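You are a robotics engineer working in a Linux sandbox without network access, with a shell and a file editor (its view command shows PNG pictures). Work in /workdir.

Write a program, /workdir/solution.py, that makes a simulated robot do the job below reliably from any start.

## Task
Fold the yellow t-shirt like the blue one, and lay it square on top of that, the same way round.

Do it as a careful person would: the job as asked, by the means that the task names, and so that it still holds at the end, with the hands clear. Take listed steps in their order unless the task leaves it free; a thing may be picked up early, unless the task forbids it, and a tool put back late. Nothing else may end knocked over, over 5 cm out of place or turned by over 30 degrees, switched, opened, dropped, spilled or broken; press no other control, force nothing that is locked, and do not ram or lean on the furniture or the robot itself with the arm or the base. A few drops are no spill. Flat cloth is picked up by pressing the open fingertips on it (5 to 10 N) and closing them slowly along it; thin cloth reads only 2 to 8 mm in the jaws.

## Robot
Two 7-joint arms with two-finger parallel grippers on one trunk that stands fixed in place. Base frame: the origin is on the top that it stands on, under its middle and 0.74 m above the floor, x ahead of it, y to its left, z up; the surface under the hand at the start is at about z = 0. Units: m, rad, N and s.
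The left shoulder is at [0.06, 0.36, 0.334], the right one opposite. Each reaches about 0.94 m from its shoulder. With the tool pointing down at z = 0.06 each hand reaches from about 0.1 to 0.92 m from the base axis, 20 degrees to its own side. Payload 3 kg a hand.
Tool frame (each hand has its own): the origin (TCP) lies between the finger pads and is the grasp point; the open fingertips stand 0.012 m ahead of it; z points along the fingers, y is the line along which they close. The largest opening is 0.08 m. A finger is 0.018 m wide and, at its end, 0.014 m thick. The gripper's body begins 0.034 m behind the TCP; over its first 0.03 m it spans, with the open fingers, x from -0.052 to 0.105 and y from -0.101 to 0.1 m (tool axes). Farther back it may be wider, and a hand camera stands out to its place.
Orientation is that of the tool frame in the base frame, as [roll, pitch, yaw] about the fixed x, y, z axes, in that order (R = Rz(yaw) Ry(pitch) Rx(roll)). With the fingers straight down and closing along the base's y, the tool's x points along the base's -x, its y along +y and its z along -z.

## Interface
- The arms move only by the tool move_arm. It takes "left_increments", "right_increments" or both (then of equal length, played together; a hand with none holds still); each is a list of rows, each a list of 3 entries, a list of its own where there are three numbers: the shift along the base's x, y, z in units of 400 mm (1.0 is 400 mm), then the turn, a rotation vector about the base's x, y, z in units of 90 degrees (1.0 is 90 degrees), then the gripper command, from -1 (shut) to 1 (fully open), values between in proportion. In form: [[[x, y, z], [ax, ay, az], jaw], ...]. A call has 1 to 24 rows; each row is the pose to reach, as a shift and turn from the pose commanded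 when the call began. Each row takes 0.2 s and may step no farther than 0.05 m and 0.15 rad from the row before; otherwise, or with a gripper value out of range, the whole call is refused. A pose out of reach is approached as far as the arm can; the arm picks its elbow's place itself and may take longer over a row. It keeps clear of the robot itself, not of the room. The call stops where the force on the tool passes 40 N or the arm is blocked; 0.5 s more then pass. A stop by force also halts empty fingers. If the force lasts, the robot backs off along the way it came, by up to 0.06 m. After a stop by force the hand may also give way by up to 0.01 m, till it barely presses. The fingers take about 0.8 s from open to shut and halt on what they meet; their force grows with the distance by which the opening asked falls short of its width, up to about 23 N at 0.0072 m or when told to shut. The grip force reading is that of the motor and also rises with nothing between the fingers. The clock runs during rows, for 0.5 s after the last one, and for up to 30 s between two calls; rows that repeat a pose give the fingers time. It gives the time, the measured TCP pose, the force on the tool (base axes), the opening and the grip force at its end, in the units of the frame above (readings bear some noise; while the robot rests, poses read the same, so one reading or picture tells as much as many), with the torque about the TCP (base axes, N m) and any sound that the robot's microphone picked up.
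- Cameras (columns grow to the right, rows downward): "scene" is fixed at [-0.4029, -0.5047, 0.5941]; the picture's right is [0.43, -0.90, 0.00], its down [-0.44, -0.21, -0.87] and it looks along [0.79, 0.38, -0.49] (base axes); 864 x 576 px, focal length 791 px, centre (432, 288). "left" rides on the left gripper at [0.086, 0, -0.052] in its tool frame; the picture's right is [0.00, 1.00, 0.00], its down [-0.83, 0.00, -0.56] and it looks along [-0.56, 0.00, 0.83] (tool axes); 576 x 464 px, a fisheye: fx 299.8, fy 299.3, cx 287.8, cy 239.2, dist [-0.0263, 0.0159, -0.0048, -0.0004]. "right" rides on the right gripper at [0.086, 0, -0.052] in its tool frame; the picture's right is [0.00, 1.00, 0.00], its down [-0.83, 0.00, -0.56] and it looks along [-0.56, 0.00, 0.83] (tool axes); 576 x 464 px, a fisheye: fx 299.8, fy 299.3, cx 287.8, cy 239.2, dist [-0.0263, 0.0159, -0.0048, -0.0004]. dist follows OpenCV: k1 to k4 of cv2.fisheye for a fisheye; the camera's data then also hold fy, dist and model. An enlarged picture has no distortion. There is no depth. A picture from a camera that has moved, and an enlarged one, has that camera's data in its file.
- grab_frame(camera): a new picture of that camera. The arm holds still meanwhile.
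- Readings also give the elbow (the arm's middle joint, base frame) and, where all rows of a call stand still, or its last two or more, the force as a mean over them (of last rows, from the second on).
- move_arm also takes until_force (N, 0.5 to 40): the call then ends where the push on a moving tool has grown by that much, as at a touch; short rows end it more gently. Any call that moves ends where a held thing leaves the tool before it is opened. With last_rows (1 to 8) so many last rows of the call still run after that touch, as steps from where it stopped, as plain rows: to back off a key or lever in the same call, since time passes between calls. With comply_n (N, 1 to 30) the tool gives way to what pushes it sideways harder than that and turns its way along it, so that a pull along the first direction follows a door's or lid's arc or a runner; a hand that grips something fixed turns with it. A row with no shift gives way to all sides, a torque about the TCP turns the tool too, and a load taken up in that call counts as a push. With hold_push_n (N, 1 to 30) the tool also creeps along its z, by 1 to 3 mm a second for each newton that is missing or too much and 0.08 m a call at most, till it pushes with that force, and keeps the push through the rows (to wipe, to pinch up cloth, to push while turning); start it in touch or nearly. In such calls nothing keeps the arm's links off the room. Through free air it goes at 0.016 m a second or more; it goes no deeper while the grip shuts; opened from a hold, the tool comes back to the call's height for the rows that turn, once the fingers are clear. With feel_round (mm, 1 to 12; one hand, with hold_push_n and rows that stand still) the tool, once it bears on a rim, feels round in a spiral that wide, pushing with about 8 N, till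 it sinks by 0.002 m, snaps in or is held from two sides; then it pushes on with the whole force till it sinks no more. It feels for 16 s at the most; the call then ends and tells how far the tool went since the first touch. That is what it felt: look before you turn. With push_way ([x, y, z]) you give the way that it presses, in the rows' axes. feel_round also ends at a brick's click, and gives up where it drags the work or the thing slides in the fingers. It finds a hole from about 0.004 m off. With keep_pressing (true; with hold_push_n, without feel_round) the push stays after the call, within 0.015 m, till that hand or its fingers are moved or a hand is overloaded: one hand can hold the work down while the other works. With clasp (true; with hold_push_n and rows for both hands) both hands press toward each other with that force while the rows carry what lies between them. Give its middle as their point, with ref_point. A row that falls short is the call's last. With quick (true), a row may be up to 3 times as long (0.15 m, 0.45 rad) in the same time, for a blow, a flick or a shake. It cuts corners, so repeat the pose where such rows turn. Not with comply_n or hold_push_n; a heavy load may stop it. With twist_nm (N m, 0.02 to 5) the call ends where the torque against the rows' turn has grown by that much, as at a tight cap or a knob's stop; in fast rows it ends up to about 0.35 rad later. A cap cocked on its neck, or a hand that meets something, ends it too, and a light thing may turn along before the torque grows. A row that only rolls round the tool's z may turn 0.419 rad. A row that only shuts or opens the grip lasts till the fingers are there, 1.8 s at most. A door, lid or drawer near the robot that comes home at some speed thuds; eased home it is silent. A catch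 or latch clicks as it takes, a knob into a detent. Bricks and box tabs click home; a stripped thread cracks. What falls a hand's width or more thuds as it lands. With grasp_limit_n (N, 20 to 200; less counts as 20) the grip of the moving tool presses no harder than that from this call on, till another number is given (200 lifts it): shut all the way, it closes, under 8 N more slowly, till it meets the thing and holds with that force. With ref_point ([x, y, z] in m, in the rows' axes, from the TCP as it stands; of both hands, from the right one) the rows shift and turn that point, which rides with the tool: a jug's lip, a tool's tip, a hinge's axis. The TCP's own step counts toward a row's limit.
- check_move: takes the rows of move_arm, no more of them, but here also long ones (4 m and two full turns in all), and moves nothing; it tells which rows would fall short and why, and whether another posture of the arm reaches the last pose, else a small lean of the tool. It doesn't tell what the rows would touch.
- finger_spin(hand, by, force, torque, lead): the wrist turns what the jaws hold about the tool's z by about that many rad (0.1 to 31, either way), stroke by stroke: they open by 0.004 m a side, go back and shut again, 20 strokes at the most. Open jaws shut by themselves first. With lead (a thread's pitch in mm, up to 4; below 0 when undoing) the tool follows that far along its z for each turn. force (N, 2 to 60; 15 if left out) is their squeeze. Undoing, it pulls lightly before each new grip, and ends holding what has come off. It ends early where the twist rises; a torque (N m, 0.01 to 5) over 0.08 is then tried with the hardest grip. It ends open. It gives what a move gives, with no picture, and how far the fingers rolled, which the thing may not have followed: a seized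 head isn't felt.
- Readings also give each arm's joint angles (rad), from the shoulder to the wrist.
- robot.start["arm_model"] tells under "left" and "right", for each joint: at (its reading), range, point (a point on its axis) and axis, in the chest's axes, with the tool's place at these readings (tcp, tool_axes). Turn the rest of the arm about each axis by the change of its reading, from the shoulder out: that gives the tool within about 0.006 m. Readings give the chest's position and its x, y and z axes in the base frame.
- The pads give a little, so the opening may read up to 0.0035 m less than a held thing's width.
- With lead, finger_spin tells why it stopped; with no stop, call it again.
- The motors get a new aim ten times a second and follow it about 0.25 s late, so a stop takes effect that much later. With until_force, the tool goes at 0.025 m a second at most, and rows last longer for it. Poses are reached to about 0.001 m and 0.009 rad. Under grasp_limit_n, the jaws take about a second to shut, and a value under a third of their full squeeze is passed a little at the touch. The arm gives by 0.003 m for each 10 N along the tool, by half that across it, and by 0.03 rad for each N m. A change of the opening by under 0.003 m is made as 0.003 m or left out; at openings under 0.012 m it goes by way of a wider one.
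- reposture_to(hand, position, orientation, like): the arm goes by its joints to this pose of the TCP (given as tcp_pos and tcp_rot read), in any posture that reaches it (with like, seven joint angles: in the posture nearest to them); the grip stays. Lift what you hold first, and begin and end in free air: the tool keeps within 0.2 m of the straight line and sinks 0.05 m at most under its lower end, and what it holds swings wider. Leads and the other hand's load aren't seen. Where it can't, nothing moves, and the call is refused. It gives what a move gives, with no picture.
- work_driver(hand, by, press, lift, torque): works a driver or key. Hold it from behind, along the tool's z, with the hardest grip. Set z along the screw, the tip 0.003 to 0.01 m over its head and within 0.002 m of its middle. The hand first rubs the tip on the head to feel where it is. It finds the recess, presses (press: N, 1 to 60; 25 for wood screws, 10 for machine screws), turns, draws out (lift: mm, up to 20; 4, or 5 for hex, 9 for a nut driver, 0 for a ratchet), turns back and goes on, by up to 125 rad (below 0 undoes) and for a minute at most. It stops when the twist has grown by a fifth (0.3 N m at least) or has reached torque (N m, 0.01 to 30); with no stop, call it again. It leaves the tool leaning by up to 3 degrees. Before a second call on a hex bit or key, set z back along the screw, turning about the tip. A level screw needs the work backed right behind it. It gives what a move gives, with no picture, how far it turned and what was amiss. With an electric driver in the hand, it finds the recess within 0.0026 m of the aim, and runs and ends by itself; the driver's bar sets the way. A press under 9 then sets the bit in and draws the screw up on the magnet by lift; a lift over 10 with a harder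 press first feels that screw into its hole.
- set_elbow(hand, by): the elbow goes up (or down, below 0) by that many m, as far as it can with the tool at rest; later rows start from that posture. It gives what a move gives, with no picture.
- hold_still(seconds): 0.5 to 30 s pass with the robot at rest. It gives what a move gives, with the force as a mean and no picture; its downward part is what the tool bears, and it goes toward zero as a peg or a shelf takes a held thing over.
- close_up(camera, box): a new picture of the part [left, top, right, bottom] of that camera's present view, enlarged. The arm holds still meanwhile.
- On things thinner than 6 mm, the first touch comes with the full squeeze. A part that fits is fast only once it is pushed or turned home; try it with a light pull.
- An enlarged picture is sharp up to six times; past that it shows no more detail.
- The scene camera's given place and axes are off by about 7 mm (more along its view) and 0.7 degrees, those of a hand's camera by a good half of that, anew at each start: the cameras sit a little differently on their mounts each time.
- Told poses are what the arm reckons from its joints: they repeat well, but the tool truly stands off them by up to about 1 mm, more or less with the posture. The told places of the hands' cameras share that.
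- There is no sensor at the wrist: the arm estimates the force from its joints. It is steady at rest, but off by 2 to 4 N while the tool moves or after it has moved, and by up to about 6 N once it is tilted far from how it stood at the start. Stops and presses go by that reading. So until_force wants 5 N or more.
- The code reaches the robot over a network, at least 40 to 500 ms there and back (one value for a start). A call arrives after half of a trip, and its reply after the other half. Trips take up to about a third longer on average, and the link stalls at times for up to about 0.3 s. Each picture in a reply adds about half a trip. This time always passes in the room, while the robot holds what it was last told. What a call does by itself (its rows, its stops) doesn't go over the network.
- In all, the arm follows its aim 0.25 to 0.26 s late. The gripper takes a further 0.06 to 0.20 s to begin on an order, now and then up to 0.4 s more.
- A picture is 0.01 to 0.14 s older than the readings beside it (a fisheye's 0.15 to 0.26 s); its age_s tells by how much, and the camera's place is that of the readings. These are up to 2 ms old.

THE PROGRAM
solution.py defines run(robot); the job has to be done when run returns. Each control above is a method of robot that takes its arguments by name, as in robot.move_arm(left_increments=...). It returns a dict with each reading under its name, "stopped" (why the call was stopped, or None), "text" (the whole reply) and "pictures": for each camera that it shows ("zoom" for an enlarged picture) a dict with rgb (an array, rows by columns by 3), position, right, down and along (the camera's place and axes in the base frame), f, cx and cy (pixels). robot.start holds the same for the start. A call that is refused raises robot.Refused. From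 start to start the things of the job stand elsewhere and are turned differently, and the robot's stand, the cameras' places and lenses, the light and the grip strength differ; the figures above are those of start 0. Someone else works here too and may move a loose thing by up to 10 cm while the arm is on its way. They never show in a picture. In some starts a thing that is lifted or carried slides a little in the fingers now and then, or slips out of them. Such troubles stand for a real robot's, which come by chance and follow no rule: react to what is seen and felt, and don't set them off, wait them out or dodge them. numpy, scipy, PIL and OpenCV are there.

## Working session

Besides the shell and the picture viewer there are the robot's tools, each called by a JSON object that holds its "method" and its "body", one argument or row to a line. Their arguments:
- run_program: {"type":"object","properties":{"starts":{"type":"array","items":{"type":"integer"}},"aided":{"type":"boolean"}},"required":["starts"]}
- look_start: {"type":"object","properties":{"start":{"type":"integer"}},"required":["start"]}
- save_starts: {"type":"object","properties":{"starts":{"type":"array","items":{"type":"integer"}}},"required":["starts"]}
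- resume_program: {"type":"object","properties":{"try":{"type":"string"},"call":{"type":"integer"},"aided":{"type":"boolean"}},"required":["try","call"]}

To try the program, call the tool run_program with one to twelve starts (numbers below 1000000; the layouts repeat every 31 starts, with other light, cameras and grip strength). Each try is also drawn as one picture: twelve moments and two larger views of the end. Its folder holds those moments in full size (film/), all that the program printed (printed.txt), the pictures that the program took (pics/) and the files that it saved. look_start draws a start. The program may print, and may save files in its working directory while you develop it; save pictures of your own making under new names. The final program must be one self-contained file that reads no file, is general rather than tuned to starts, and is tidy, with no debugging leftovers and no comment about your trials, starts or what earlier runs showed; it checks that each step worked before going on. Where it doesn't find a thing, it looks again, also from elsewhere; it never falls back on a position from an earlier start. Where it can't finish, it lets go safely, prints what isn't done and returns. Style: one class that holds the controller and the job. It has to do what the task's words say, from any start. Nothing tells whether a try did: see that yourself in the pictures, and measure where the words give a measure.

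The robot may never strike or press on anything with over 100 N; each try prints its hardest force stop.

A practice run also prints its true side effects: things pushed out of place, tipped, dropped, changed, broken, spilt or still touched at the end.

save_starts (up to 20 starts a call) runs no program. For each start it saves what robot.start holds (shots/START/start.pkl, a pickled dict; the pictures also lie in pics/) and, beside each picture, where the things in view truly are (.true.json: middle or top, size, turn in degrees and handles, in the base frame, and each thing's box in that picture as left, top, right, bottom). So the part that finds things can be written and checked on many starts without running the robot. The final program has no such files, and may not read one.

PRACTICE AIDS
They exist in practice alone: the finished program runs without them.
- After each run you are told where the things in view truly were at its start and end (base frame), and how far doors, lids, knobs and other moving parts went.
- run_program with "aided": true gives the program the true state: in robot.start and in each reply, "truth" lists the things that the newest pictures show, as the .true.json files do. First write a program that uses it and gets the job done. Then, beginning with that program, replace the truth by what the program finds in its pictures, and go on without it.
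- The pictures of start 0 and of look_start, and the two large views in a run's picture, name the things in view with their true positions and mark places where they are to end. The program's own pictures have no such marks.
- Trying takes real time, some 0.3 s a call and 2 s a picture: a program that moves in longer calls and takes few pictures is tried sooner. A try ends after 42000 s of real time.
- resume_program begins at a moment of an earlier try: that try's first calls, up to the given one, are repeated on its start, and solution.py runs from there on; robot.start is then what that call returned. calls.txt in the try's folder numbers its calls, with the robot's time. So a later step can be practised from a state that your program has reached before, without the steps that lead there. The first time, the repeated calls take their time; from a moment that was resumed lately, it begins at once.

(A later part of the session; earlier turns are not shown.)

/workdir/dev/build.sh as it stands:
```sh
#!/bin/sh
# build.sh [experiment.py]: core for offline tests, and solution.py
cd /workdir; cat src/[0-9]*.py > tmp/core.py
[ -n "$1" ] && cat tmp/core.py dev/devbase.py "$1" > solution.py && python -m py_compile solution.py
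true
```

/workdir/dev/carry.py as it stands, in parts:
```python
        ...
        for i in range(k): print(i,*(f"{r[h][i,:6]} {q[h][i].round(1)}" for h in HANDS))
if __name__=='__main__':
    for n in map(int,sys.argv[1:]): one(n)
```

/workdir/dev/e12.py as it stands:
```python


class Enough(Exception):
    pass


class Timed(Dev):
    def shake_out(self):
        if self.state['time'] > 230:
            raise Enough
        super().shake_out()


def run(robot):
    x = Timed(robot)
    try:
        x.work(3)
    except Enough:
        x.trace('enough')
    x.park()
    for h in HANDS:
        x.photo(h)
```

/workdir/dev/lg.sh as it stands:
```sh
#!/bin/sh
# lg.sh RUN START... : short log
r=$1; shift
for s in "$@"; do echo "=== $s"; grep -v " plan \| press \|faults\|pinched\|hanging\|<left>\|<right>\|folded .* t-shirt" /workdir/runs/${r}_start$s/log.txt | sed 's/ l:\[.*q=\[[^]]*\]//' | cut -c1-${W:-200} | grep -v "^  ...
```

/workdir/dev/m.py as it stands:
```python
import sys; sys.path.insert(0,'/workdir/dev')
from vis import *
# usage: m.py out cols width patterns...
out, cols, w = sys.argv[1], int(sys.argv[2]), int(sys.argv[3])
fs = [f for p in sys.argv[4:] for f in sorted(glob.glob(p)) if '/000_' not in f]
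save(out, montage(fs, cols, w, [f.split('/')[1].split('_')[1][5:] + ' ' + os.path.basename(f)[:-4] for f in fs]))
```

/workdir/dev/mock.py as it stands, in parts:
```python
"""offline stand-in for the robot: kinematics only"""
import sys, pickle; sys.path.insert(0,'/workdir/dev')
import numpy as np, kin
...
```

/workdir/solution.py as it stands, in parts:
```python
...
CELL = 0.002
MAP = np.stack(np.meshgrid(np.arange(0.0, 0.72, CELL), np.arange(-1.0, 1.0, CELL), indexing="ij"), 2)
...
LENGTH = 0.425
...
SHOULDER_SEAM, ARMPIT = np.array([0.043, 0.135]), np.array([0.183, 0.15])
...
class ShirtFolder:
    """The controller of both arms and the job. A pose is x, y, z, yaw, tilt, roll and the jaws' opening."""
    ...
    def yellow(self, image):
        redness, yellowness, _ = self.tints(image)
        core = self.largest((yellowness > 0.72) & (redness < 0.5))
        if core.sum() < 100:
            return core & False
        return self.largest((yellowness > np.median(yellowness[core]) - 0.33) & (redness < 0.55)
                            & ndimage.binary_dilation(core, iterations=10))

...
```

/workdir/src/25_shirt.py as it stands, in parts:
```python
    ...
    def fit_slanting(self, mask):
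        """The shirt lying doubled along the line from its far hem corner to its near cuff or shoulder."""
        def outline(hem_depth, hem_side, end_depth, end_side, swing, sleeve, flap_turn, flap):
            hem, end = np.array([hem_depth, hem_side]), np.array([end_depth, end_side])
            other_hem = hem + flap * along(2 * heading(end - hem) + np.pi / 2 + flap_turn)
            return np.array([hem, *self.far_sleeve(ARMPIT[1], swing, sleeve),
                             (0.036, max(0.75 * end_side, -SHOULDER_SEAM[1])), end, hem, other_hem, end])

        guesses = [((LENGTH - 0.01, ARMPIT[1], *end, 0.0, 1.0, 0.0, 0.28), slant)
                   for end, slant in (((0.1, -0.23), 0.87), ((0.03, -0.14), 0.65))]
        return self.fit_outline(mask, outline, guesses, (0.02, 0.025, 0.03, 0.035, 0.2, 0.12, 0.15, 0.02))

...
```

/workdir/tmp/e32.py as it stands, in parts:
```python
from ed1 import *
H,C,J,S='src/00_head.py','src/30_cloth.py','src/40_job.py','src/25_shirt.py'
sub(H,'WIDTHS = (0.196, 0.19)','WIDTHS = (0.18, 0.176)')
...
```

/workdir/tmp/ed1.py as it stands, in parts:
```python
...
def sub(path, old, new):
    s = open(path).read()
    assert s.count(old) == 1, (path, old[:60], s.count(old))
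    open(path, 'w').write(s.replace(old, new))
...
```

```bash
cd /workdir; python dev/m.py tmp/a.png 5 380 'runs/028_start*/v*_slanting.png'; W=200 dev/lg.sh 028 8 22 | grep -v survey; for r in 025 024; do for d in runs/${r}_start*; do echo $d; grep -h "slanting\| lie \|TROUBLE\|span=\| strip " $d/log.txt | sed 's/ l:\[.*q=\[[^]]*\]//' | cut -c1-170; done; done
```

```text
=== 8
  23.7   111 state length=0.378
  41.9   284 state length=0.5
  65.3   438 state span=0.529
  77.1   505 slanting shape=[ 0.432  0.134  0.077 -0.227 -0.279  1.065  0.052  0.281] error=0.007 neck=-1.0 crosswise=False
 106.4   616 state span=0.393
 120.8   672 lie shape=[0.083 0.157 0.152 0.119 0.416 0.435 0.127 0.601] error=0.004 front=0.32
 147.2   771 state span=0.395
 159.3   817 lie shape=[0.086 0.093 0.16  0.152 0.425 0.443 0.024 0.615] error=0.003 front=0.785
 185.6   920 state span=0.393
 197.6   978 lie shape=[0.092 0.107 0.154 0.127 0.43  0.442 0.024 0.734] error=0.002 front=0.31
 217.2  1039 fold cuff=[ 0.55  -0.503] tip=[ 0.468 -0.522]
 240.7  1132 strip box=[ 0.296 -0.375 -1.673  0.424  0.16 ] over=0.007
 240.7  1132 past past=0.003
 240.7  1132 half landing=[ 0.271 -0.578] radius=0.196
 264.3  1211 hem shift=[-0.012  0.009] spans=[0.125 0.122]
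 264.3  1213 hem shift=[-0.017  0.011] spans=[0.133 0.122]
 291.1  1321 packet box=[ 0.294 -0.165 -1.683  0.204  0.167] over=0.008 fill=0.999
 291.1  1321 carry hang=0.18 turn=1.924 gaps=[0.036 0.045]
 341.1  1486 folding off=[0. 0.] pile=[ 0.26   0.11  -2.901  0.203  0.169] end=[-1.258 -0.049 -0.622  1.71  -0.344  0.395]
 349.2  1581 <scene> cross 0.003 [[0.152, 0.073, 0.079], [0.119, 0.208, 0.11], [0.142, 0.122, 0.123], [0.102, 0.144, 0.158]] neck [0.119, 0.102, 0.081] open 0.1 top 0.298 rect [[0.189, 0.046], [0.134,
 349.2  1581 state film
 370.2  1699 packet box=[ 0.263  0.132 -2.893  0.216  0.186] over=0.021 fill=1.008
 370.2  1699 state TROUBLE check the shirt is not folded neatly
 370.2  1699 enough
=== 22
  31.1   149 state length=0.356
  50.3   325 state length=0.476
  76.7   508 STOP stopped in row 6 (left hand): the force on the tool changed by as much as was asked; the commanded pose now lies on the row's line, as far a
  76.7   508 state span=0.507
  92.5   584 slanting shape=[ 0.412  0.172  0.061 -0.185  0.123  1.059  0.034  0.28 ] error=0.004 neck=-1.0 crosswise=False
 125.4   733 STOP stopped in row 6 (left hand): the force on the tool changed by as much as was asked; the commanded pose now lies on the row's line, as far a
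 125.4   733 state span=0.386
 137.9   795 lie shape=[0.084 0.151 0.153 0.127 0.409 0.434 0.095 0.739] error=0.004 front=0.3
 165.5   893 state span=0.394
 177.5   950 lie shape=[0.085 0.075 0.158 0.165 0.429 0.436 0.054 0.795] error=0.002 front=0.731
 204.7  1088 state span=0.394
 216.9  1145 lie shape=[0.088 0.102 0.15  0.134 0.43  0.435 0.006 0.87 ] error=0.002 front=0.311
 237.2  1204 fold cuff=[ 0.54  -0.506] tip=[ 0.468 -0.514]
 264.2  1299 strip box=[ 0.299 -0.376 -1.684  0.42   0.165] over=0.006
 264.2  1299 past past=0.003
 264.2  1299 half landing=[ 0.274 -0.576] radius=0.194
 285.0  1361 hem shift=[0.014 0.022] spans=[0.137 0.131]
 285.0  1363 hem shift=[0.01  0.018] spans=[0.137 0.131]
 306.9  1419 packet box=[ 0.335 -0.13  -1.645  0.202  0.176] over=0.006 fill=1.016
 306.9  1419 carry hang=0.179 turn=1.545 gaps=[0.036 0.036]
 347.8  1518 folding off=[0. 0.] pile=[0.28  0.232 3.042 0.206 0.171] end=[ 1.873  0.07   0.779  1.393 -0.224  0.329]
 356.0  1610 <scene> cross 0.003 [[0.15, 0.215, 0.074], [0.174, 0.304, 0.088], [0.145, 0.217, 0.161], [0.144, 0.303, 0.161]] neck [0.126, 0.265, 0.079] open 0.09 top 0.289 rect [[0.204, 0.312], [0.138
 356.0  1610 state film
 370.7  1695 packet box=[0.279 0.242 3.093 0.213 0.18 ] over=0.008 fill=1.009
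 374.4  1698 side bands=[18. 18. 21. 24.]
 379.7  1701 side bands=[0. 0. 0. 0.]
 379.7  1701 check front=0.234 offset=[-0.016  0.011] bare=0.488 shift=[-0.002 -0.01 ] turn=0.051 sides=0.047
 379.7  1701 state TROUBLE check the collar does not show in the middle
 379.7  1701 enough
runs/025_start11
  76.4   753 state span=0.529
  92.8   857 slanting shape=[ 0.416  0.162  0.107 -0.24   0.059  1.049  0.     0.28 ] error=0.008
 124.0  1062 state span=0.394
 136.5  1151 lie shape=[0.094 0.171 0.149 0.11  0.408 0.436 0.066 0.876] error=0.004 front=0.25
 158.5  1255 state span=0.395
 170.5  1322 lie shape=[0.082 0.071 0.159 0.178 0.433 0.437 0.056 0.943] error=0.003 front=0.572
 196.7  1463 state span=0.393
 208.3  1536 lie shape=[ 0.09   0.101  0.157  0.144  0.435  0.437 -0.099  0.813] error=0.003 front=0.315
 232.8  1643 strip box=[ 0.346 -0.078 -1.611  0.42   0.164] over=0.006
runs/025_start19
  80.6   724 state span=0.43
 114.9  1102 state span=0.445
 149.3  1380 state span=0.529
 167.3  1492 slanting shape=[ 0.442  0.133  0.061 -0.218 -0.041  1.087 -0.023  0.271] error=0.006
 204.6  1700 state span=0.388
 217.2  1779 lie shape=[0.089 0.146 0.143 0.114 0.415 0.433 0.019 0.957] error=0.004 front=0.315
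 244.9  1903 strip box=[ 0.295  0.338 -1.591  0.415  0.174] over=0.008
 346.3  2513 state TROUBLE stack a pinch caught too little
 397.7  2767 state TROUBLE stack a pinch caught too little
 539.2  3507 state TROUBLE square_up the shirt does not lie square on the pile
 641.5  3798 state TROUBLE square_up the shirt does not lie square on the pile
 724.4  4112 state TROUBLE square_up the shirt does not lie square on the pile
runs/025_start25
  81.8   705 state span=0.521
  96.5   816 slanting shape=[ 0.394  0.173  0.089 -0.217  0.033  1.09  -0.042  0.276] error=0.008
 135.1  1052 state span=0.394
 150.7  1152 lie shape=[0.093 0.159 0.159 0.127 0.404 0.43  0.202 0.264] error=0.005 front=0.294
 179.6  1305 state span=0.394
 193.5  1379 lie shape=[ 0.091  0.075  0.16   0.154  0.426  0.444 -0.01   0.372] error=0.002 front=0.661
 221.8  1524 state span=0.395
 237.1  1600 lie shape=[0.089 0.117 0.155 0.132 0.426 0.445 0.126 0.402] error=0.002 front=0.377
 266.2  1714 strip box=[ 0.292 -0.397 -1.648  0.425  0.177] over=0.011
 447.6  2823 state TROUBLE square_up the shirt does not lie square on the pile
 524.0  3229 state TROUBLE square_up the shirt does not lie square on the pile
runs/025_start29
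  80.1   763 state span=0.485
  80.1   763 state TROUBLE shake_out the shirt slipped from the fingers
 172.9  1529 state span=0.453
 203.2  1746 state span=0.42
 237.9  2015 state span=0.529
 257.2  2111 slanting shape=[ 0.417  0.177  0.055 -0.224 -0.033  1.097 -0.023  0.29 ] error=0.006
 286.6  2252 state span=0.391
 300.2  2331 lie shape=[0.089 0.136 0.154 0.125 0.392 0.429 0.041 0.615] error=0.005 front=1.0
 328.9  2472 state span=0.394
 342.5  2550 lie shape=[ 0.088  0.09   0.16   0.135  0.425  0.429 -0.023  0.622] error=0.003 front=0.324
 370.7  2661 strip box=[ 0.312 -0.374 -1.641  0.416  0.169] over=0.007
 398.5  2766 state TROUBLE fold_in_half a pinch caught too little
 407.0  2773 strip box=[ 0.312 -0.375 -1.643  0.415  0.171] over=0.007
 509.2  3240 state TROUBLE stack a pinch caught too little
 550.7  3415 state TROUBLE stack a pinch caught too little
 596.1  3627 state TROUBLE stack a pinch caught too little
runs/025_start5
  65.5   632 state span=0.529
  80.5   707 slanting shape=[ 0.432  0.131  0.085 -0.214  0.042  1.064 -0.097  0.284] error=0.006
 111.4   879 state span=0.381
 123.9   974 lie shape=[0.075 0.155 0.148 0.112 0.403 0.428 0.105 0.801] error=0.004 front=0.338
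 147.9  1111 state span=0.394
 159.9  1193 lie shape=[0.091 0.089 0.162 0.153 0.422 0.439 0.057 0.592] error=0.003 front=0.733
 187.9  1349 state span=0.393
 200.0  1411 lie shape=[0.089 0.11  0.152 0.125 0.426 0.439 0.055 0.738] error=0.002 front=0.247
 231.6  1559 strip box=[ 0.311 -0.378 -1.674  0.423  0.171] over=0.009
runs/025_start8
  71.5   679 state span=0.521
  85.5   754 slanting shape=[ 0.379  0.209  0.083 -0.232  0.008  1.066 -0.177  0.273] error=0.012
 130.9  1137 state span=0.465
 158.8  1404 state span=0.446
 185.2  1637 state span=0.506
 199.3  1712 slanting shape=[ 0.424  0.137  0.074 -0.213 -0.139  1.069 -0.11   0.286] error=0.007
 234.0  1931 state span=0.391
 248.6  2018 lie shape=[0.082 0.179 0.14  0.104 0.421 0.428 0.061 0.864] error=0.004 front=0.262
 276.0  2155 state span=0.394
 289.4  2228 lie shape=[0.086 0.078 0.161 0.155 0.424 0.44  0.004 0.65 ] error=0.003 front=0.854
 316.3  2373 state span=0.395
 329.6  2455 lie shape=[0.086 0.102 0.151 0.129 0.431 0.441 0.037 0.769] error=0.003 front=0.319
 355.9  2557 strip box=[ 0.306 -0.377 -1.645  0.423  0.163] over=0.011
 529.7  3488 state TROUBLE square_up the shirt does not lie square on the pile
runs/024_start12
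  10.0    10 state TROUBLE shake_out a hand fell short of its way
  98.8  1356 state span=0.503
 117.8  1469 slanting shape=[ 0.423  0.166  0.091 -0.214 -0.098  1.168 -0.114  0.284] error=0.004
 156.5  1702 state span=0.395
 170.9  1799 lie shape=[0.104 0.149 0.151 0.073 0.378 0.424 0.067 0.574] error=0.009 front=0.334
 198.3  1923 state span=0.393
 217.1  2003 lie shape=[ 0.098  0.1    0.168  0.169  0.42   0.443 -0.008  0.614] error=0.004 front=0.844
 245.7  2145 state span=0.393
 259.1  2211 lie shape=[ 0.097  0.133  0.149  0.136  0.432  0.441 -0.059  0.87 ] error=0.003 front=0.335
 288.0  2311 strip box=[ 0.365 -0.096 -1.559  0.424  0.192] over=0.005
runs/024_start13
  73.3   744 state span=0.475
  96.2   933 slanting shape=[ 0.43   0.106  0.    -0.135  0.227  0.941  0.24   0.31 ] error=0.008
 128.1  1150 state span=0.392
 140.8  1221 lie shape=[0.112 0.131 0.15  0.116 0.426 0.433 0.012 0.852] error=0.004 front=0.37
 167.7  1374 state span=0.394
 180.5  1449 lie shape=[ 0.094  0.095  0.163  0.163  0.419  0.443 -0.014  0.984] error=0.003 front=0.921
 207.3  1598 state span=0.394
 219.4  1679 lie shape=[0.099 0.118 0.151 0.142 0.432 0.436 0.002 0.99 ] error=0.004 front=0.24
 247.7  1804 strip box=[ 0.359  0.241 -1.738  0.421  0.19 ] over=0.011
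runs/024_start24
  68.0   580 state span=0.489
  84.8   728 slanting shape=[ 0.39   0.203 -0.019 -0.123 -0.143  0.901  0.223  0.296] error=0.01
 130.8  1101 state span=0.473
 146.4  1192 slanting shape=[ 0.416  0.179  0.046 -0.132  0.179  0.999 -0.078  0.296] error=0.006
 180.8  1376 state span=0.392
 197.5  1456 lie shape=[0.097 0.143 0.163 0.14  0.406 0.435 0.159 0.345] error=0.006 front=1.0
 224.0  1601 state span=0.394
 240.9  1685 lie shape=[0.096 0.107 0.153 0.137 0.423 0.435 0.035 0.778] error=0.004 front=0.369
 268.9  1838 strip box=[ 0.318 -0.375 -1.598  0.417  0.184] over=0.005
 294.2  1966 state TROUBLE fold_in_half a hand fell short of its way
 313.5  2051 strip box=[ 0.329 -0.184 -1.824  0.265  0.18 ] over=0.012
 313.5  2051 state TROUBLE fold_in_half the shirt's sides are not folded in neatly
runs/024_start3
  78.2   784 state span=0.528
  92.6   890 slanting shape=[ 0.442  0.168  0.091 -0.228 -0.084  1.126 -0.09   0.281] error=0.005
 131.5  1111 state span=0.396
 146.7  1183 lie shape=[0.1   0.164 0.156 0.122 0.404 0.437 0.103 0.481] error=0.005 front=0.369
 177.2  1347 state span=0.395
 192.5  1415 lie shape=[ 0.095  0.105  0.167  0.16   0.425  0.439 -0.029  0.491] error=0.003 front=0.921
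 220.0  1563 state span=0.394
 234.1  1667 lie shape=[0.098 0.111 0.157 0.131 0.428 0.442 0.002 0.557] error=0.003 front=0.294
 260.3  1784 strip box=[ 0.324 -0.371 -1.584  0.426  0.194] over=0.019
 287.8  1954 strip box=[ 0.325 -0.371 -1.581  0.425  0.194] over=0.019
 309.0  2036 strip box=[ 0.324 -0.371 -1.588  0.425  0.194] over=0.006
runs/024_start5
  71.1   640 state span=0.512
  86.0   747 slanting shape=[ 0.367  0.179  0.076 -0.217  0.049  1.089 -0.006  0.282] error=0.011
 132.5  1090 state span=0.528
 148.3  1194 slanting shape=[ 0.421  0.163  0.074 -0.217  0.004  1.089 -0.059  0.282] error=0.004
 180.4  1367 state span=0.393
 195.5  1446 lie shape=[0.085 0.141 0.159 0.098 0.404 0.403 0.074 0.589] error=0.007 front=0.932
 222.2  1579 state span=0.394
 234.2  1661 lie shape=[ 0.097  0.079  0.162  0.136  0.428  0.42  -0.127  0.785] error=0.003 front=0.323
 263.5  1802 strip box=[ 0.377 -0.177 -1.522  0.4    0.191] over=0.014
 289.1  1902 state TROUBLE fold_in_half a hand fell short of its way
 309.3  1938 strip box=[ 0.38  -0.235 -1.531  0.207  0.203] over=0.008
 309.3  1938 state TROUBLE fold_in_half the shirt's sides are not folded in neatly
runs/024_start9
  68.7   689 state span=0.505
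  82.2   798 slanting shape=[ 0.413  0.131  0.11  -0.26  -0.108  0.926 -0.129  0.311] error=0.011
 126.4  1182 state span=0.44
 160.0  1422 state span=0.519
 173.2  1479 slanting shape=[ 0.433  0.117  0.035 -0.154 -0.604  0.877 -0.397  0.238] error=0.019
 243.1  2005 state span=0.526
 262.0  2085 slanting shape=[ 0.399  0.168  0.06  -0.207 -0.091  1.089 -0.067  0.275] error=0.006
 291.0  2207 state span=0.393
 310.3  2277 lie shape=[ 0.083  0.131  0.149  0.082  0.379  0.367 -0.019  0.994] error=0.011 front=0.178
 338.0  2382 state span=0.395
 349.9  2432 lie shape=[0.076 0.106 0.16  0.121 0.401 0.427 0.08  0.94 ] error=0.005 front=0.823
 377.0  2556 state span=0.394
 389.0  2603 lie shape=[0.093 0.106 0.152 0.127 0.419 0.435 0.04  0.803] error=0.003 front=0.172
 413.6  2677 strip box=[ 0.311 -0.33   1.667  0.416  0.184] over=0.011
 432.7  2722 state TROUBLE fold_in_half a pinch came up empty
 446.1  2752 strip box=[ 0.31  -0.333  1.68   0.409  0.186] over=0.008
 481.1  2864 state TROUBLE fold_in_half a hand fell short of its way
 507.6  2912 strip box=[ 0.224 -0.169  1.556  0.251  0.191] over=0.007
 507.6  2912 state TROUBLE fold_in_half the shirt's sides are not folded in neatly
```

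View /workdir/tmp/a.png

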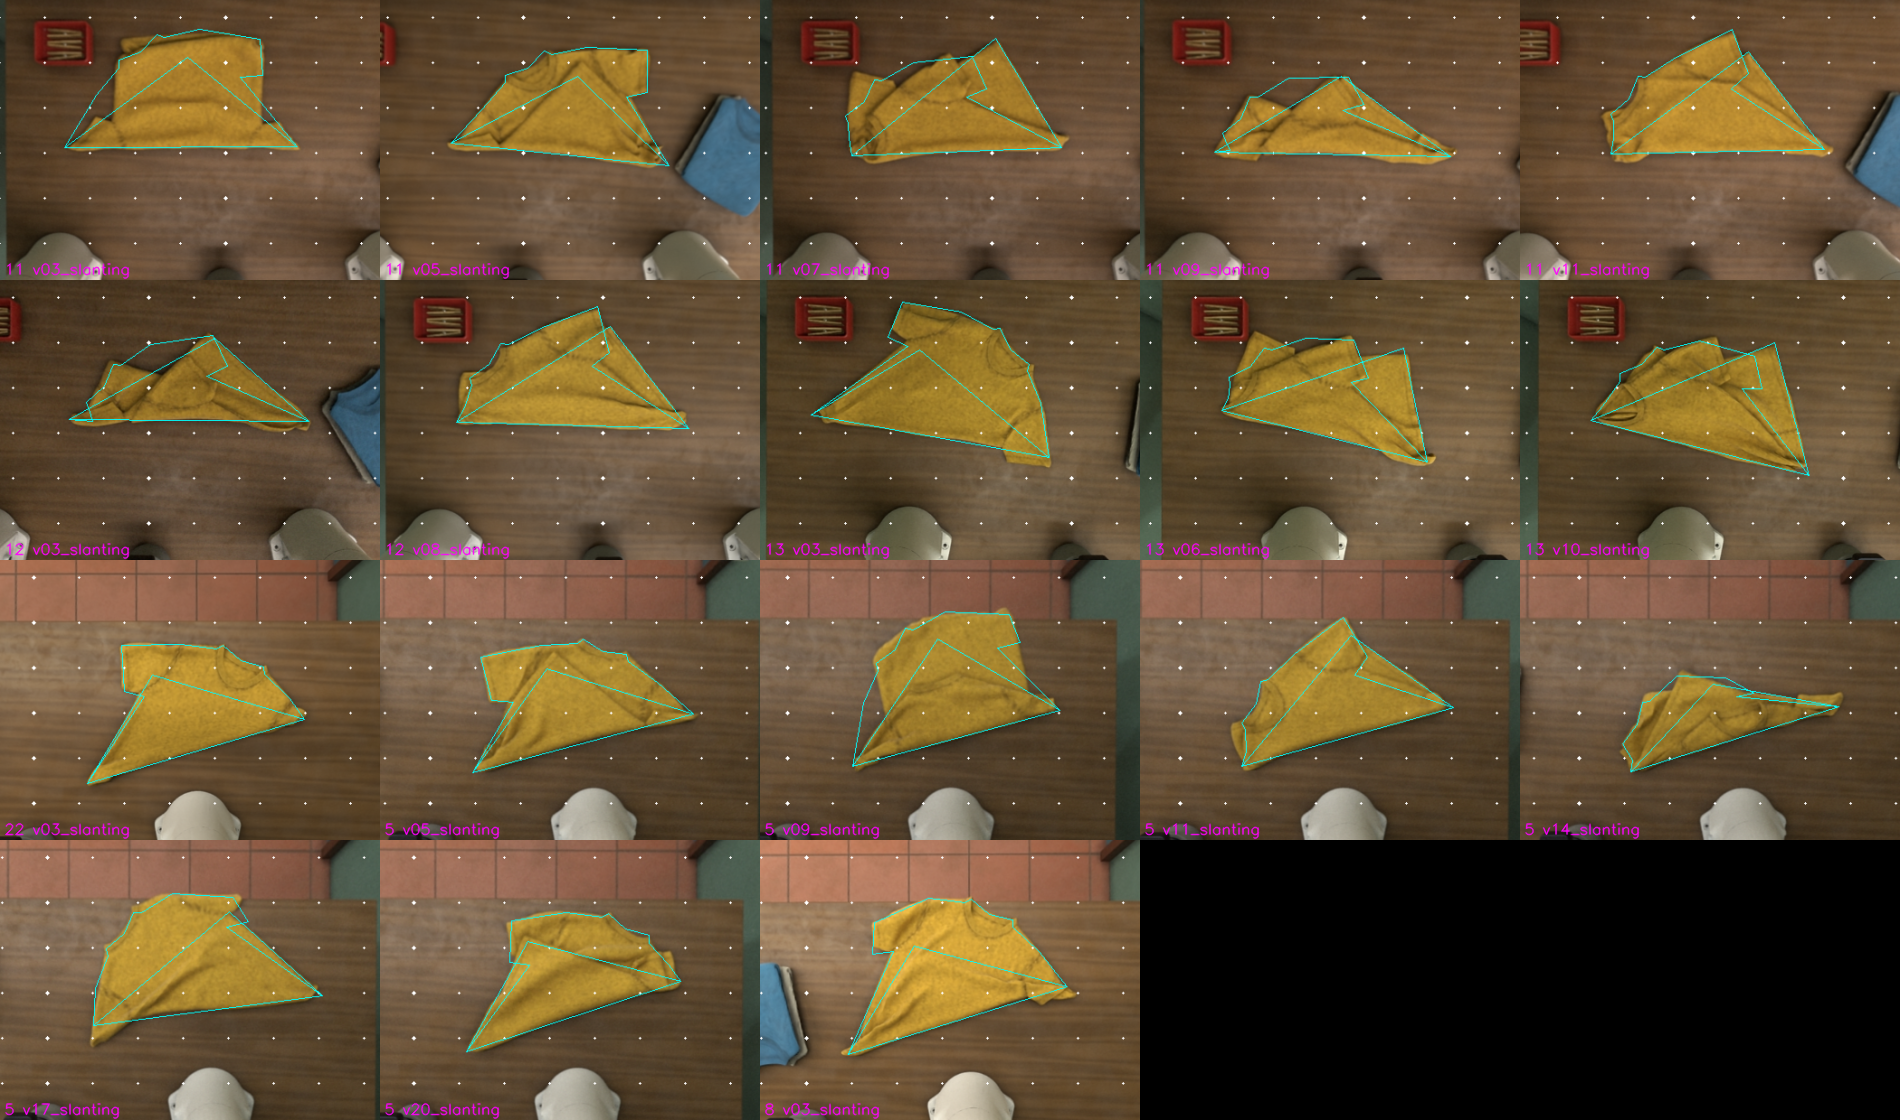

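```bash
cd /workdir; cat > dev/slant.py <<'EOF'
"""refit saved slanting overlays"""
import sys, glob, os; sys.path[:0]=['/workdir/dev','/workdir']
import numpy as np, cv2
from solution import *
np.set_printoptions(precision=3,suppress=True,linewidth=200)
x=ShirtFolder.__new__(ShirtFolder)
def mask_of(f):
    im=cv2.imread(f)[...,::-1].copy()
    marks=((im==[0,255,255]).all(2)|(im==255).all(2)).astype(np.uint8)
    im=cv2.inpaint(im,marks,2,cv2.INPAINT_TELEA)
    full=np.zeros(MAP.shape[:2]+(3,),np.uint8); full[40:-10,290:290+im.shape[1]]=im
    view=full[::-1,::-1]
    return view,x.yellow(view)
if __name__=='__main__':
    fs=sorted(f for r in ('023','024','025','028') for f in glob.glob(f'/workdir/runs/{r}_start*/v*_slanting.png'))
    k=int(sys.argv[1]); os.makedirs('/workdir/tmp/sl',exist_ok=True)
    for f in fs[k::2]:
        view,m=mask_of(f); lie=x.fit_slanting(m)
        im=np.ascontiguousarray(view[::-1,::-1]); px=lambda p:(int(round((MAP[0,-1,1]-p[1])/CELL)),int(round((MAP[-1,0,0]-p[0])/CELL)))
        cv2.polylines(im,[np.array([px(p) for p in lie.corners])],True,(0,255,255),1)
        for p,c in (([0.05,0.101],(255,0,0)),([0.085,0.168],(0,0,255))): cv2.circle(im,px(lie.collar+p@lie.frame),3,c,-1)
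        im=np.ascontiguousarray(im[50:300,340:660,::-1]); name=f.split('/')[-2].replace('start','')+' '+f.split('/')[-1][:3]
        cv2.putText(im,f'{name} {lie.error:.4f}',(3,14),0,.5,(255,255,255),1)
        cv2.imwrite(f'/workdir/tmp/sl/{lie.error:.5f}_{name}.png',im)
EOF
cat > tmp/p2.py <<'EOF'
from ed1 import *
S='src/25_shirt.py'
sub(S,"((LENGTH - 0.01, ARMPIT[1], *end,","((LENGTH - 0.02, ARMPIT[1] + 0.01, *end,")
sub(S,"(0.02, 0.025, 0.03, 0.035, 0.2, 0.12, 0.15, 0.02)","(0.035, 0.03, 0.03, 0.035, 0.2, 0.12, 0.15, 0.02)")
sub(S,"0.0, 1.0, 0.0, 0.28), slant)","0.0, 1.06, 0.0, 0.28), slant)")
EOF
PYTHONPATH=tmp python tmp/p2.py; dev/build.sh dev/e12.py; rm -rf tmp/sl; export OMP_NUM_THREADS=1 OPENBLAS_NUM_THREADS=1; python dev/slant.py 0 & python dev/slant.py 1; wait
python - <<'EOF'
import glob,cv2,numpy as np
ims=[cv2.resize(cv2.imread(f),(240,188),interpolation=cv2.INTER_AREA) for f in sorted(glob.glob('/workdir/tmp/sl/*.png'))]
ims+=[ims[0]*0]*(-len(ims)%8)
cv2.imwrite('/workdir/tmp/a.png',np.vstack([np.hstack(ims[i:i+8]) for i in range(0,len(ims),8)]))
EOF
```

```text
(no output)
```

View /workdir/tmp/a.png

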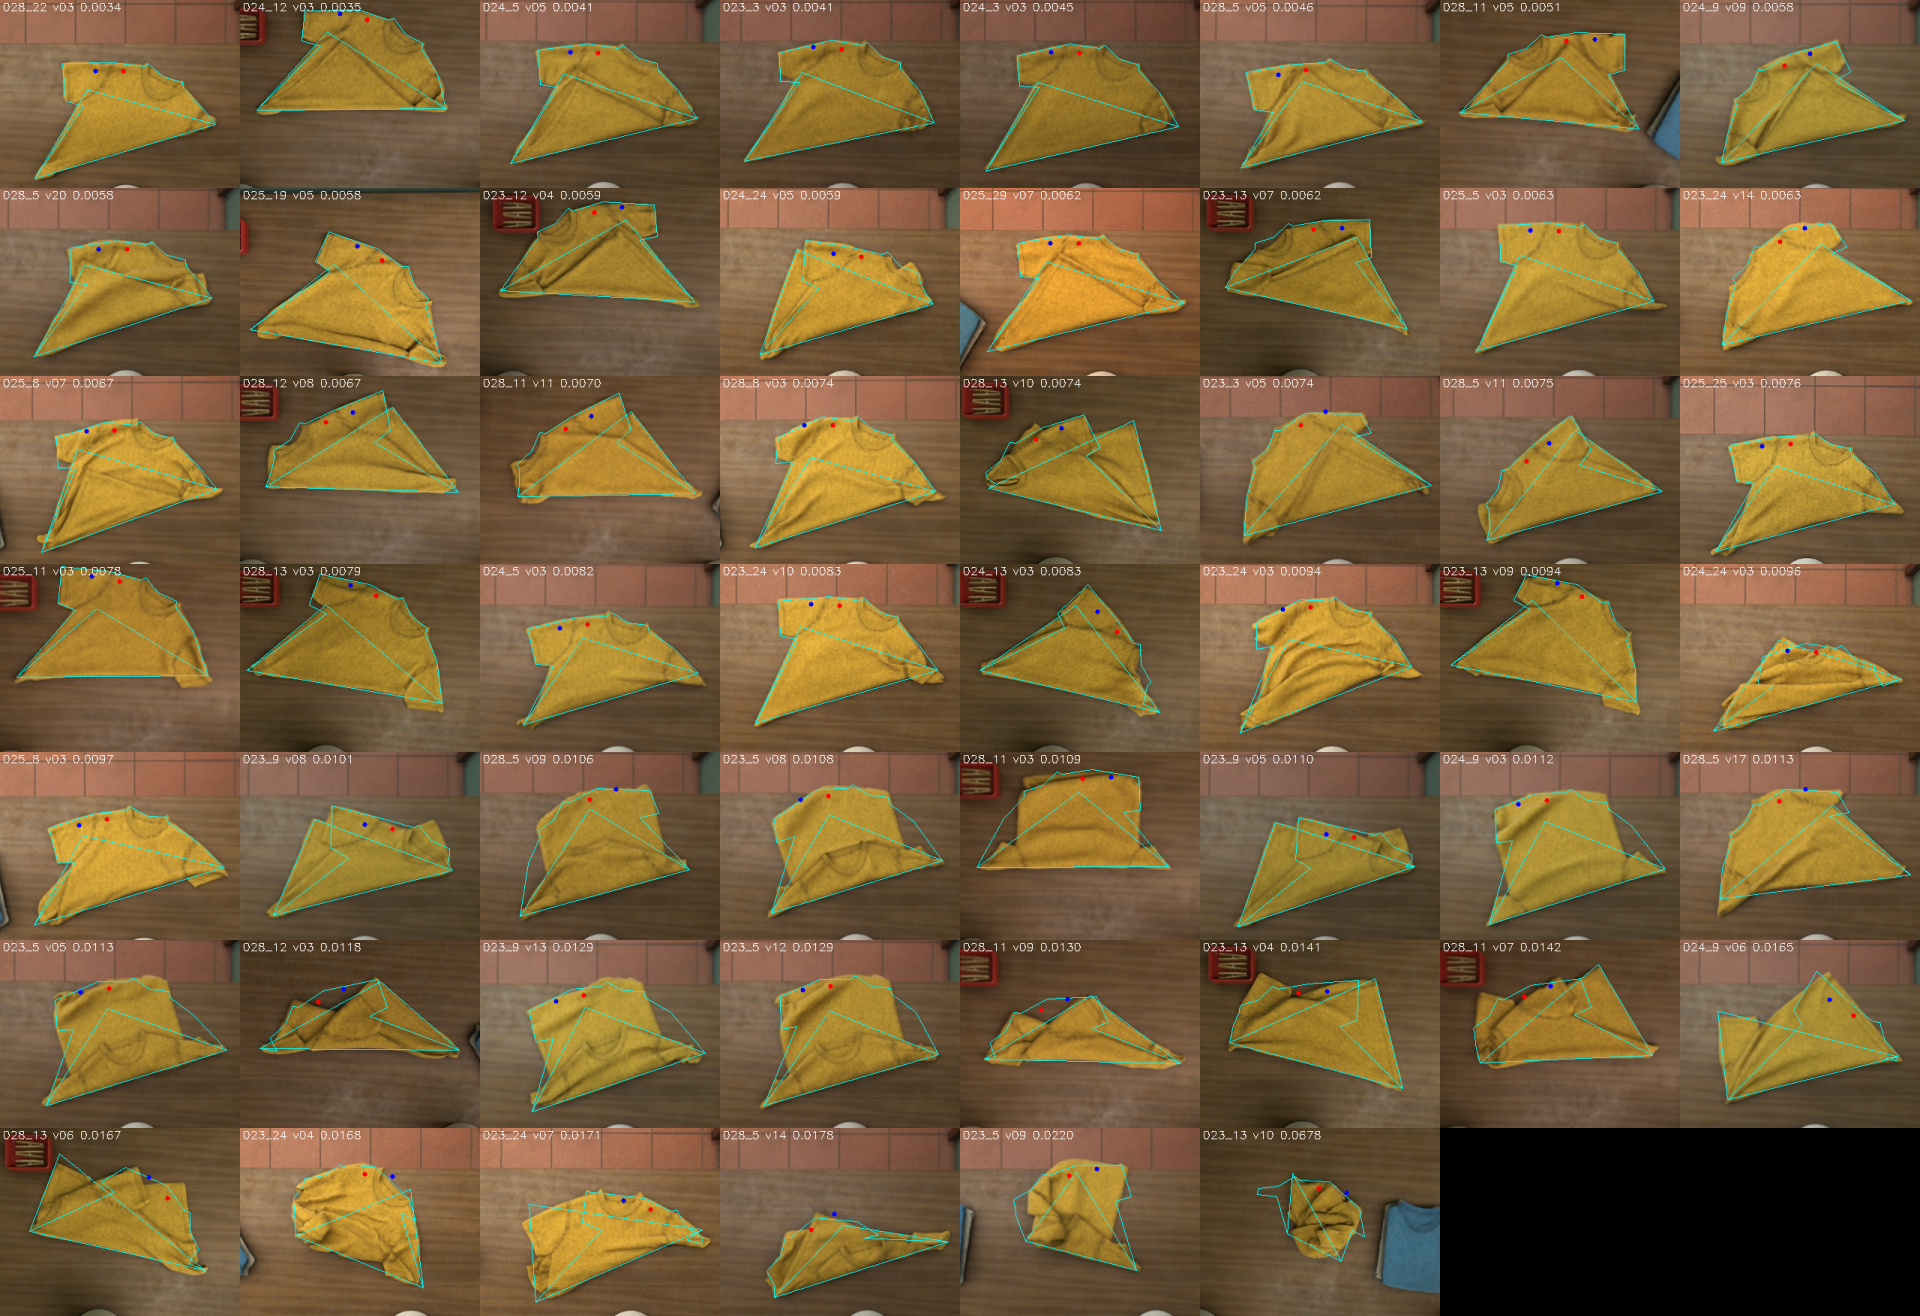

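```bash
cd /workdir; cat > dev/z.py <<'EOF'
"""z.py out cols scale halfw halfh globs : overlays cropped round the yellow patch"""
import sys, glob, os; sys.path[:0]=['/workdir/dev','/workdir']
import numpy as np, cv2
out,cols,sc,w,h=sys.argv[1],int(sys.argv[2]),float(sys.argv[3]),int(sys.argv[4]),int(sys.argv[5]); ims=[]
for f in [f for p in sys.argv[6:] for f in sorted(glob.glob(p))]:
    im=cv2.copyMakeBorder(cv2.imread(f),200,200,200,200,0); b,g,r=np.moveaxis(np.log(im+4.0),2,0)
    m=cv2.erode(((g-b>0.9)&(r-g<0.5)&(r-g>0)).astype(np.uint8),np.ones((5,5))); ys,xs=np.nonzero(m)
    cy,cx=(int(np.percentile(v,[1,99]).mean()) if len(v) else 340 for v in (ys,xs))
    im=cv2.resize(im[cy-h:cy+h,cx-w:cx+w],None,fx=sc,fy=sc,interpolation=cv2.INTER_CUBIC)
    im=np.clip(im*(205/np.percentile(im[...,2],90)),0,255).astype(np.uint8)
    cv2.putText(im,f.split('/')[-2].replace('start','')+' '+os.path.basename(f)[:-4],(4,16),0,.55,(255,255,255),1); ims.append(im)
ims+=[ims[0]*0]*(-len(ims)%cols)
cv2.imwrite(out,np.vstack([np.hstack(ims[i:i+cols]) for i in range(0,len(ims),cols)]))
EOF
python dev/z.py tmp/a.png 4 1.8 130 90 'runs/028_start*/v*_fold.png' 'runs/028_start*/v*_half.png' 'runs/025_start[12][159]/v*_strip.png' 'runs/025_start[58]/v*_strip.png'; grep -h "cross" runs/028_start8/log.txt runs/028_start22/log.txt runs/028_start12/log.txt | awk '$1>190 && $1<400' | cut -c1-190
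```

```text
 197.6   976 <right> cross -0.067 [[0.302, -0.164, 0.007], [0.461, -0.172, 0.002], [0.53, -0.503, -0.025], [0.362, -0.506, 0.012]] neck [0.31, -0.583, 0.002] open 0.73 top 0.023 rect  
 217.2  1038 <right> cross -0.068 [[0.304, -0.164, 0.008], [0.465, -0.182, 0.002], [0.461, -0.521, 0.007], [0.358, -0.508, 0.021]] neck [0.309, -0.584, 0.002] open 0.64 top 0.04 rect  
 240.7  1131 <right> cross -0.017 [[0.305, -0.162, 0.008], [0.345, -0.19, 0.018], [0.255, -0.491, 0.022], [0.348, -0.504, 0.016]] neck [0.295, -0.582, 0.002] open 0.46 top 0.041 rect  
 264.3  1211 <left> cross -0.006 [[0.31, -0.06, 0.206], [0.34, -0.086, 0.17], [0.264, -0.162, 0.022], [0.357, -0.176, 0.016]] neck [0.303, -0.253, 0.002] open 0.26 top 0.209 rect [[0.407, -0
 264.3  1213 <right> cross -0.006 [[0.31, -0.06, 0.206], [0.34, -0.082, 0.17], [0.264, -0.162, 0.022], [0.357, -0.176, 0.016]] neck [0.303, -0.253, 0.002] open 0.26 top 0.209 rect [[0.407, -
 283.3  1312 <left> cross -0.0 [[0.281, -0.27, 0.008], [0.306, -0.231, 0.013], [0.259, -0.176, 0.019], [0.354, -0.182, 0.013]] neck [0.3, -0.258, 0.002] open 0.24 top 0.042 rect  
 349.2  1577 <left> cross 0.004 [[0.135, 0.069, 0.078], [0.108, 0.205, 0.11], [0.133, 0.12, 0.121], [0.094, 0.142, 0.159]] neck [0.101, 0.097, 0.081] open 0.1 top 0.298 rect [[0.152, 0.007],
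 349.2  1579 <right> cross 0.003 [[0.142, 0.07, 0.078], [0.115, 0.206, 0.11], [0.141, 0.121, 0.122], [0.099, 0.143, 0.159]] neck [0.112, 0.099, 0.081] open 0.1 top 0.298 rect [[0.18, 0.044],
 349.2  1581 <scene> cross 0.003 [[0.152, 0.073, 0.079], [0.119, 0.208, 0.11], [0.142, 0.122, 0.123], [0.102, 0.144, 0.158]] neck [0.119, 0.102, 0.081] open 0.1 top 0.298 rect [[0.189, 0.046
 370.2  1698 <left> cross 0.004 [[0.172, 0.068, 0.048], [0.211, 0.238, 0.005], [0.212, 0.138, 0.051], [0.211, 0.159, 0.058]] neck [0.157, 0.094, 0.043] open 0.3 top 0.08 rect [[0.382, 0.074]
 216.9  1143 <right> cross -0.069 [[0.3, -0.164, 0.008], [0.464, -0.176, 0.002], [0.534, -0.503, -0.016], [0.356, -0.508, 0.012]] neck [0.302, -0.585, 0.002] open 0.72 top 0.026 rect  
 237.2  1203 <right> cross -0.071 [[0.3, -0.164, 0.008], [0.469, -0.181, 0.002], [0.464, -0.513, 0.012], [0.356, -0.507, 0.014]] neck [0.304, -0.585, 0.002] open 0.65 top 0.038 rect  
 264.2  1298 <right> cross -0.025 [[0.301, -0.162, 0.008], [0.361, -0.177, 0.014], [0.257, -0.487, 0.02], [0.35, -0.509, 0.009]] neck [0.294, -0.583, 0.002] open 0.47 top 0.035 rect  
 285.0  1361 <left> cross -0.013 [[0.307, -0.045, 0.203], [0.38, -0.058, 0.202], [0.299, -0.125, 0.021], [0.393, -0.147, 0.009]] neck [0.338, -0.222, 0.002] open 0.26 top 0.206 rect [[0.429,
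 301.0  1412 <left> cross 0.001 [[0.302, -0.234, 0.007], [0.378, -0.235, 0.009], [0.297, -0.131, 0.018], [0.393, -0.149, 0.008]] neck [0.341, -0.223, 0.002] open 0.25 top 0.039 rect  
 356.0  1606 <left> cross 0.004 [[0.159, 0.215, 0.074], [0.175, 0.304, 0.088], [0.148, 0.217, 0.161], [0.144, 0.304, 0.161]] neck [0.125, 0.267, 0.079] open 0.09 top 0.289 rect [[0.204, 0.31
 356.0  1608 <right> cross 0.004 [[0.16, 0.215, 0.074], [0.175, 0.304, 0.088], [0.148, 0.217, 0.161], [0.144, 0.303, 0.161]] neck [0.124, 0.268, 0.079] open 0.08 top 0.289 rect [[0.204, 0.31
 356.0  1610 <scene> cross 0.003 [[0.15, 0.215, 0.074], [0.174, 0.304, 0.088], [0.145, 0.217, 0.161], [0.144, 0.303, 0.161]] neck [0.126, 0.265, 0.079] open 0.09 top 0.289 rect [[0.204, 0.31
 370.7  1695 <left> cross 0.002 [[0.192, 0.209, 0.053], [0.196, 0.313, 0.044], [0.261, 0.2, 0.061], [0.247, 0.285, 0.07]] neck [0.174, 0.247, 0.045] open 0.27 top 0.081 rect [[0.388, 0.31], 
 204.2  1263 <right> cross 0.003 [[0.384, -0.104, 0.09], [0.398, -0.031, 0.183], [0.349, 0.022, 0.455], [0.428, 0.01, 0.189]] neck [0.369, 0.028, 0.444] open 0.1 top 0.549 rect [[0.315, -0.0
 207.8  1288 <right> cross -0.001 [[0.398, -0.008, 0.002], [0.398, 0.124, 0.002], [0.384, 0.272, 0.193], [0.445, 0.178, 0.001]] neck [0.402, 0.275, 0.182] open 0.19 top 0.289 rect [[0.348, 0
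 247.0  1513 <left> cross 0.048 [[0.33, -0.183, 0.004], [0.485, -0.013, 0.001], [0.418, 0.309, 0.006], [0.566, 0.023, 0.008]] neck [0.438, 0.247, 0.006] open 0.56 top 0.026 rect  
 252.1  1520 slanting shape=[ 0.435  0.192  0.045 -0.145  0.159  1.097 -0.027  0.286] error=0.008 neck=1.0 crosswise=False
 302.4  1736 <left> cross 0.097 [[0.297, -0.184, 0.016], [0.529, -0.159, 0.002], [0.59, 0.165, 0.002], [0.403, 0.139, 0.009]] neck [0.374, 0.243, 0.003] open 0.76 top 0.03 rect  
 341.6  1874 <left> cross -0.073 [[0.511, -0.194, 0.002], [0.332, -0.174, 0.009], [0.413, 0.161, 0.019], [0.577, 0.125, 0.001]] neck [0.366, 0.23, 0.002] open 0.73 top 0.026 rect  
 369.3  1956 <left> cross -0.031 [[0.411, -0.191, 0.007], [0.335, -0.174, 0.009], [0.411, 0.168, 0.012], [0.321, 0.128, 0.023]] neck [0.367, 0.23, 0.002] open 0.5 top 0.035 rect  
 393.9  2032 <left> cross -0.014 [[0.409, 0.037, 0.196], [0.333, 0.045, 0.191], [0.411, 0.168, 0.012], [0.32, 0.125, 0.022]] neck [0.367, 0.23, 0.002] open 0.27 top 0.207 rect [[0.277, 0.225
```

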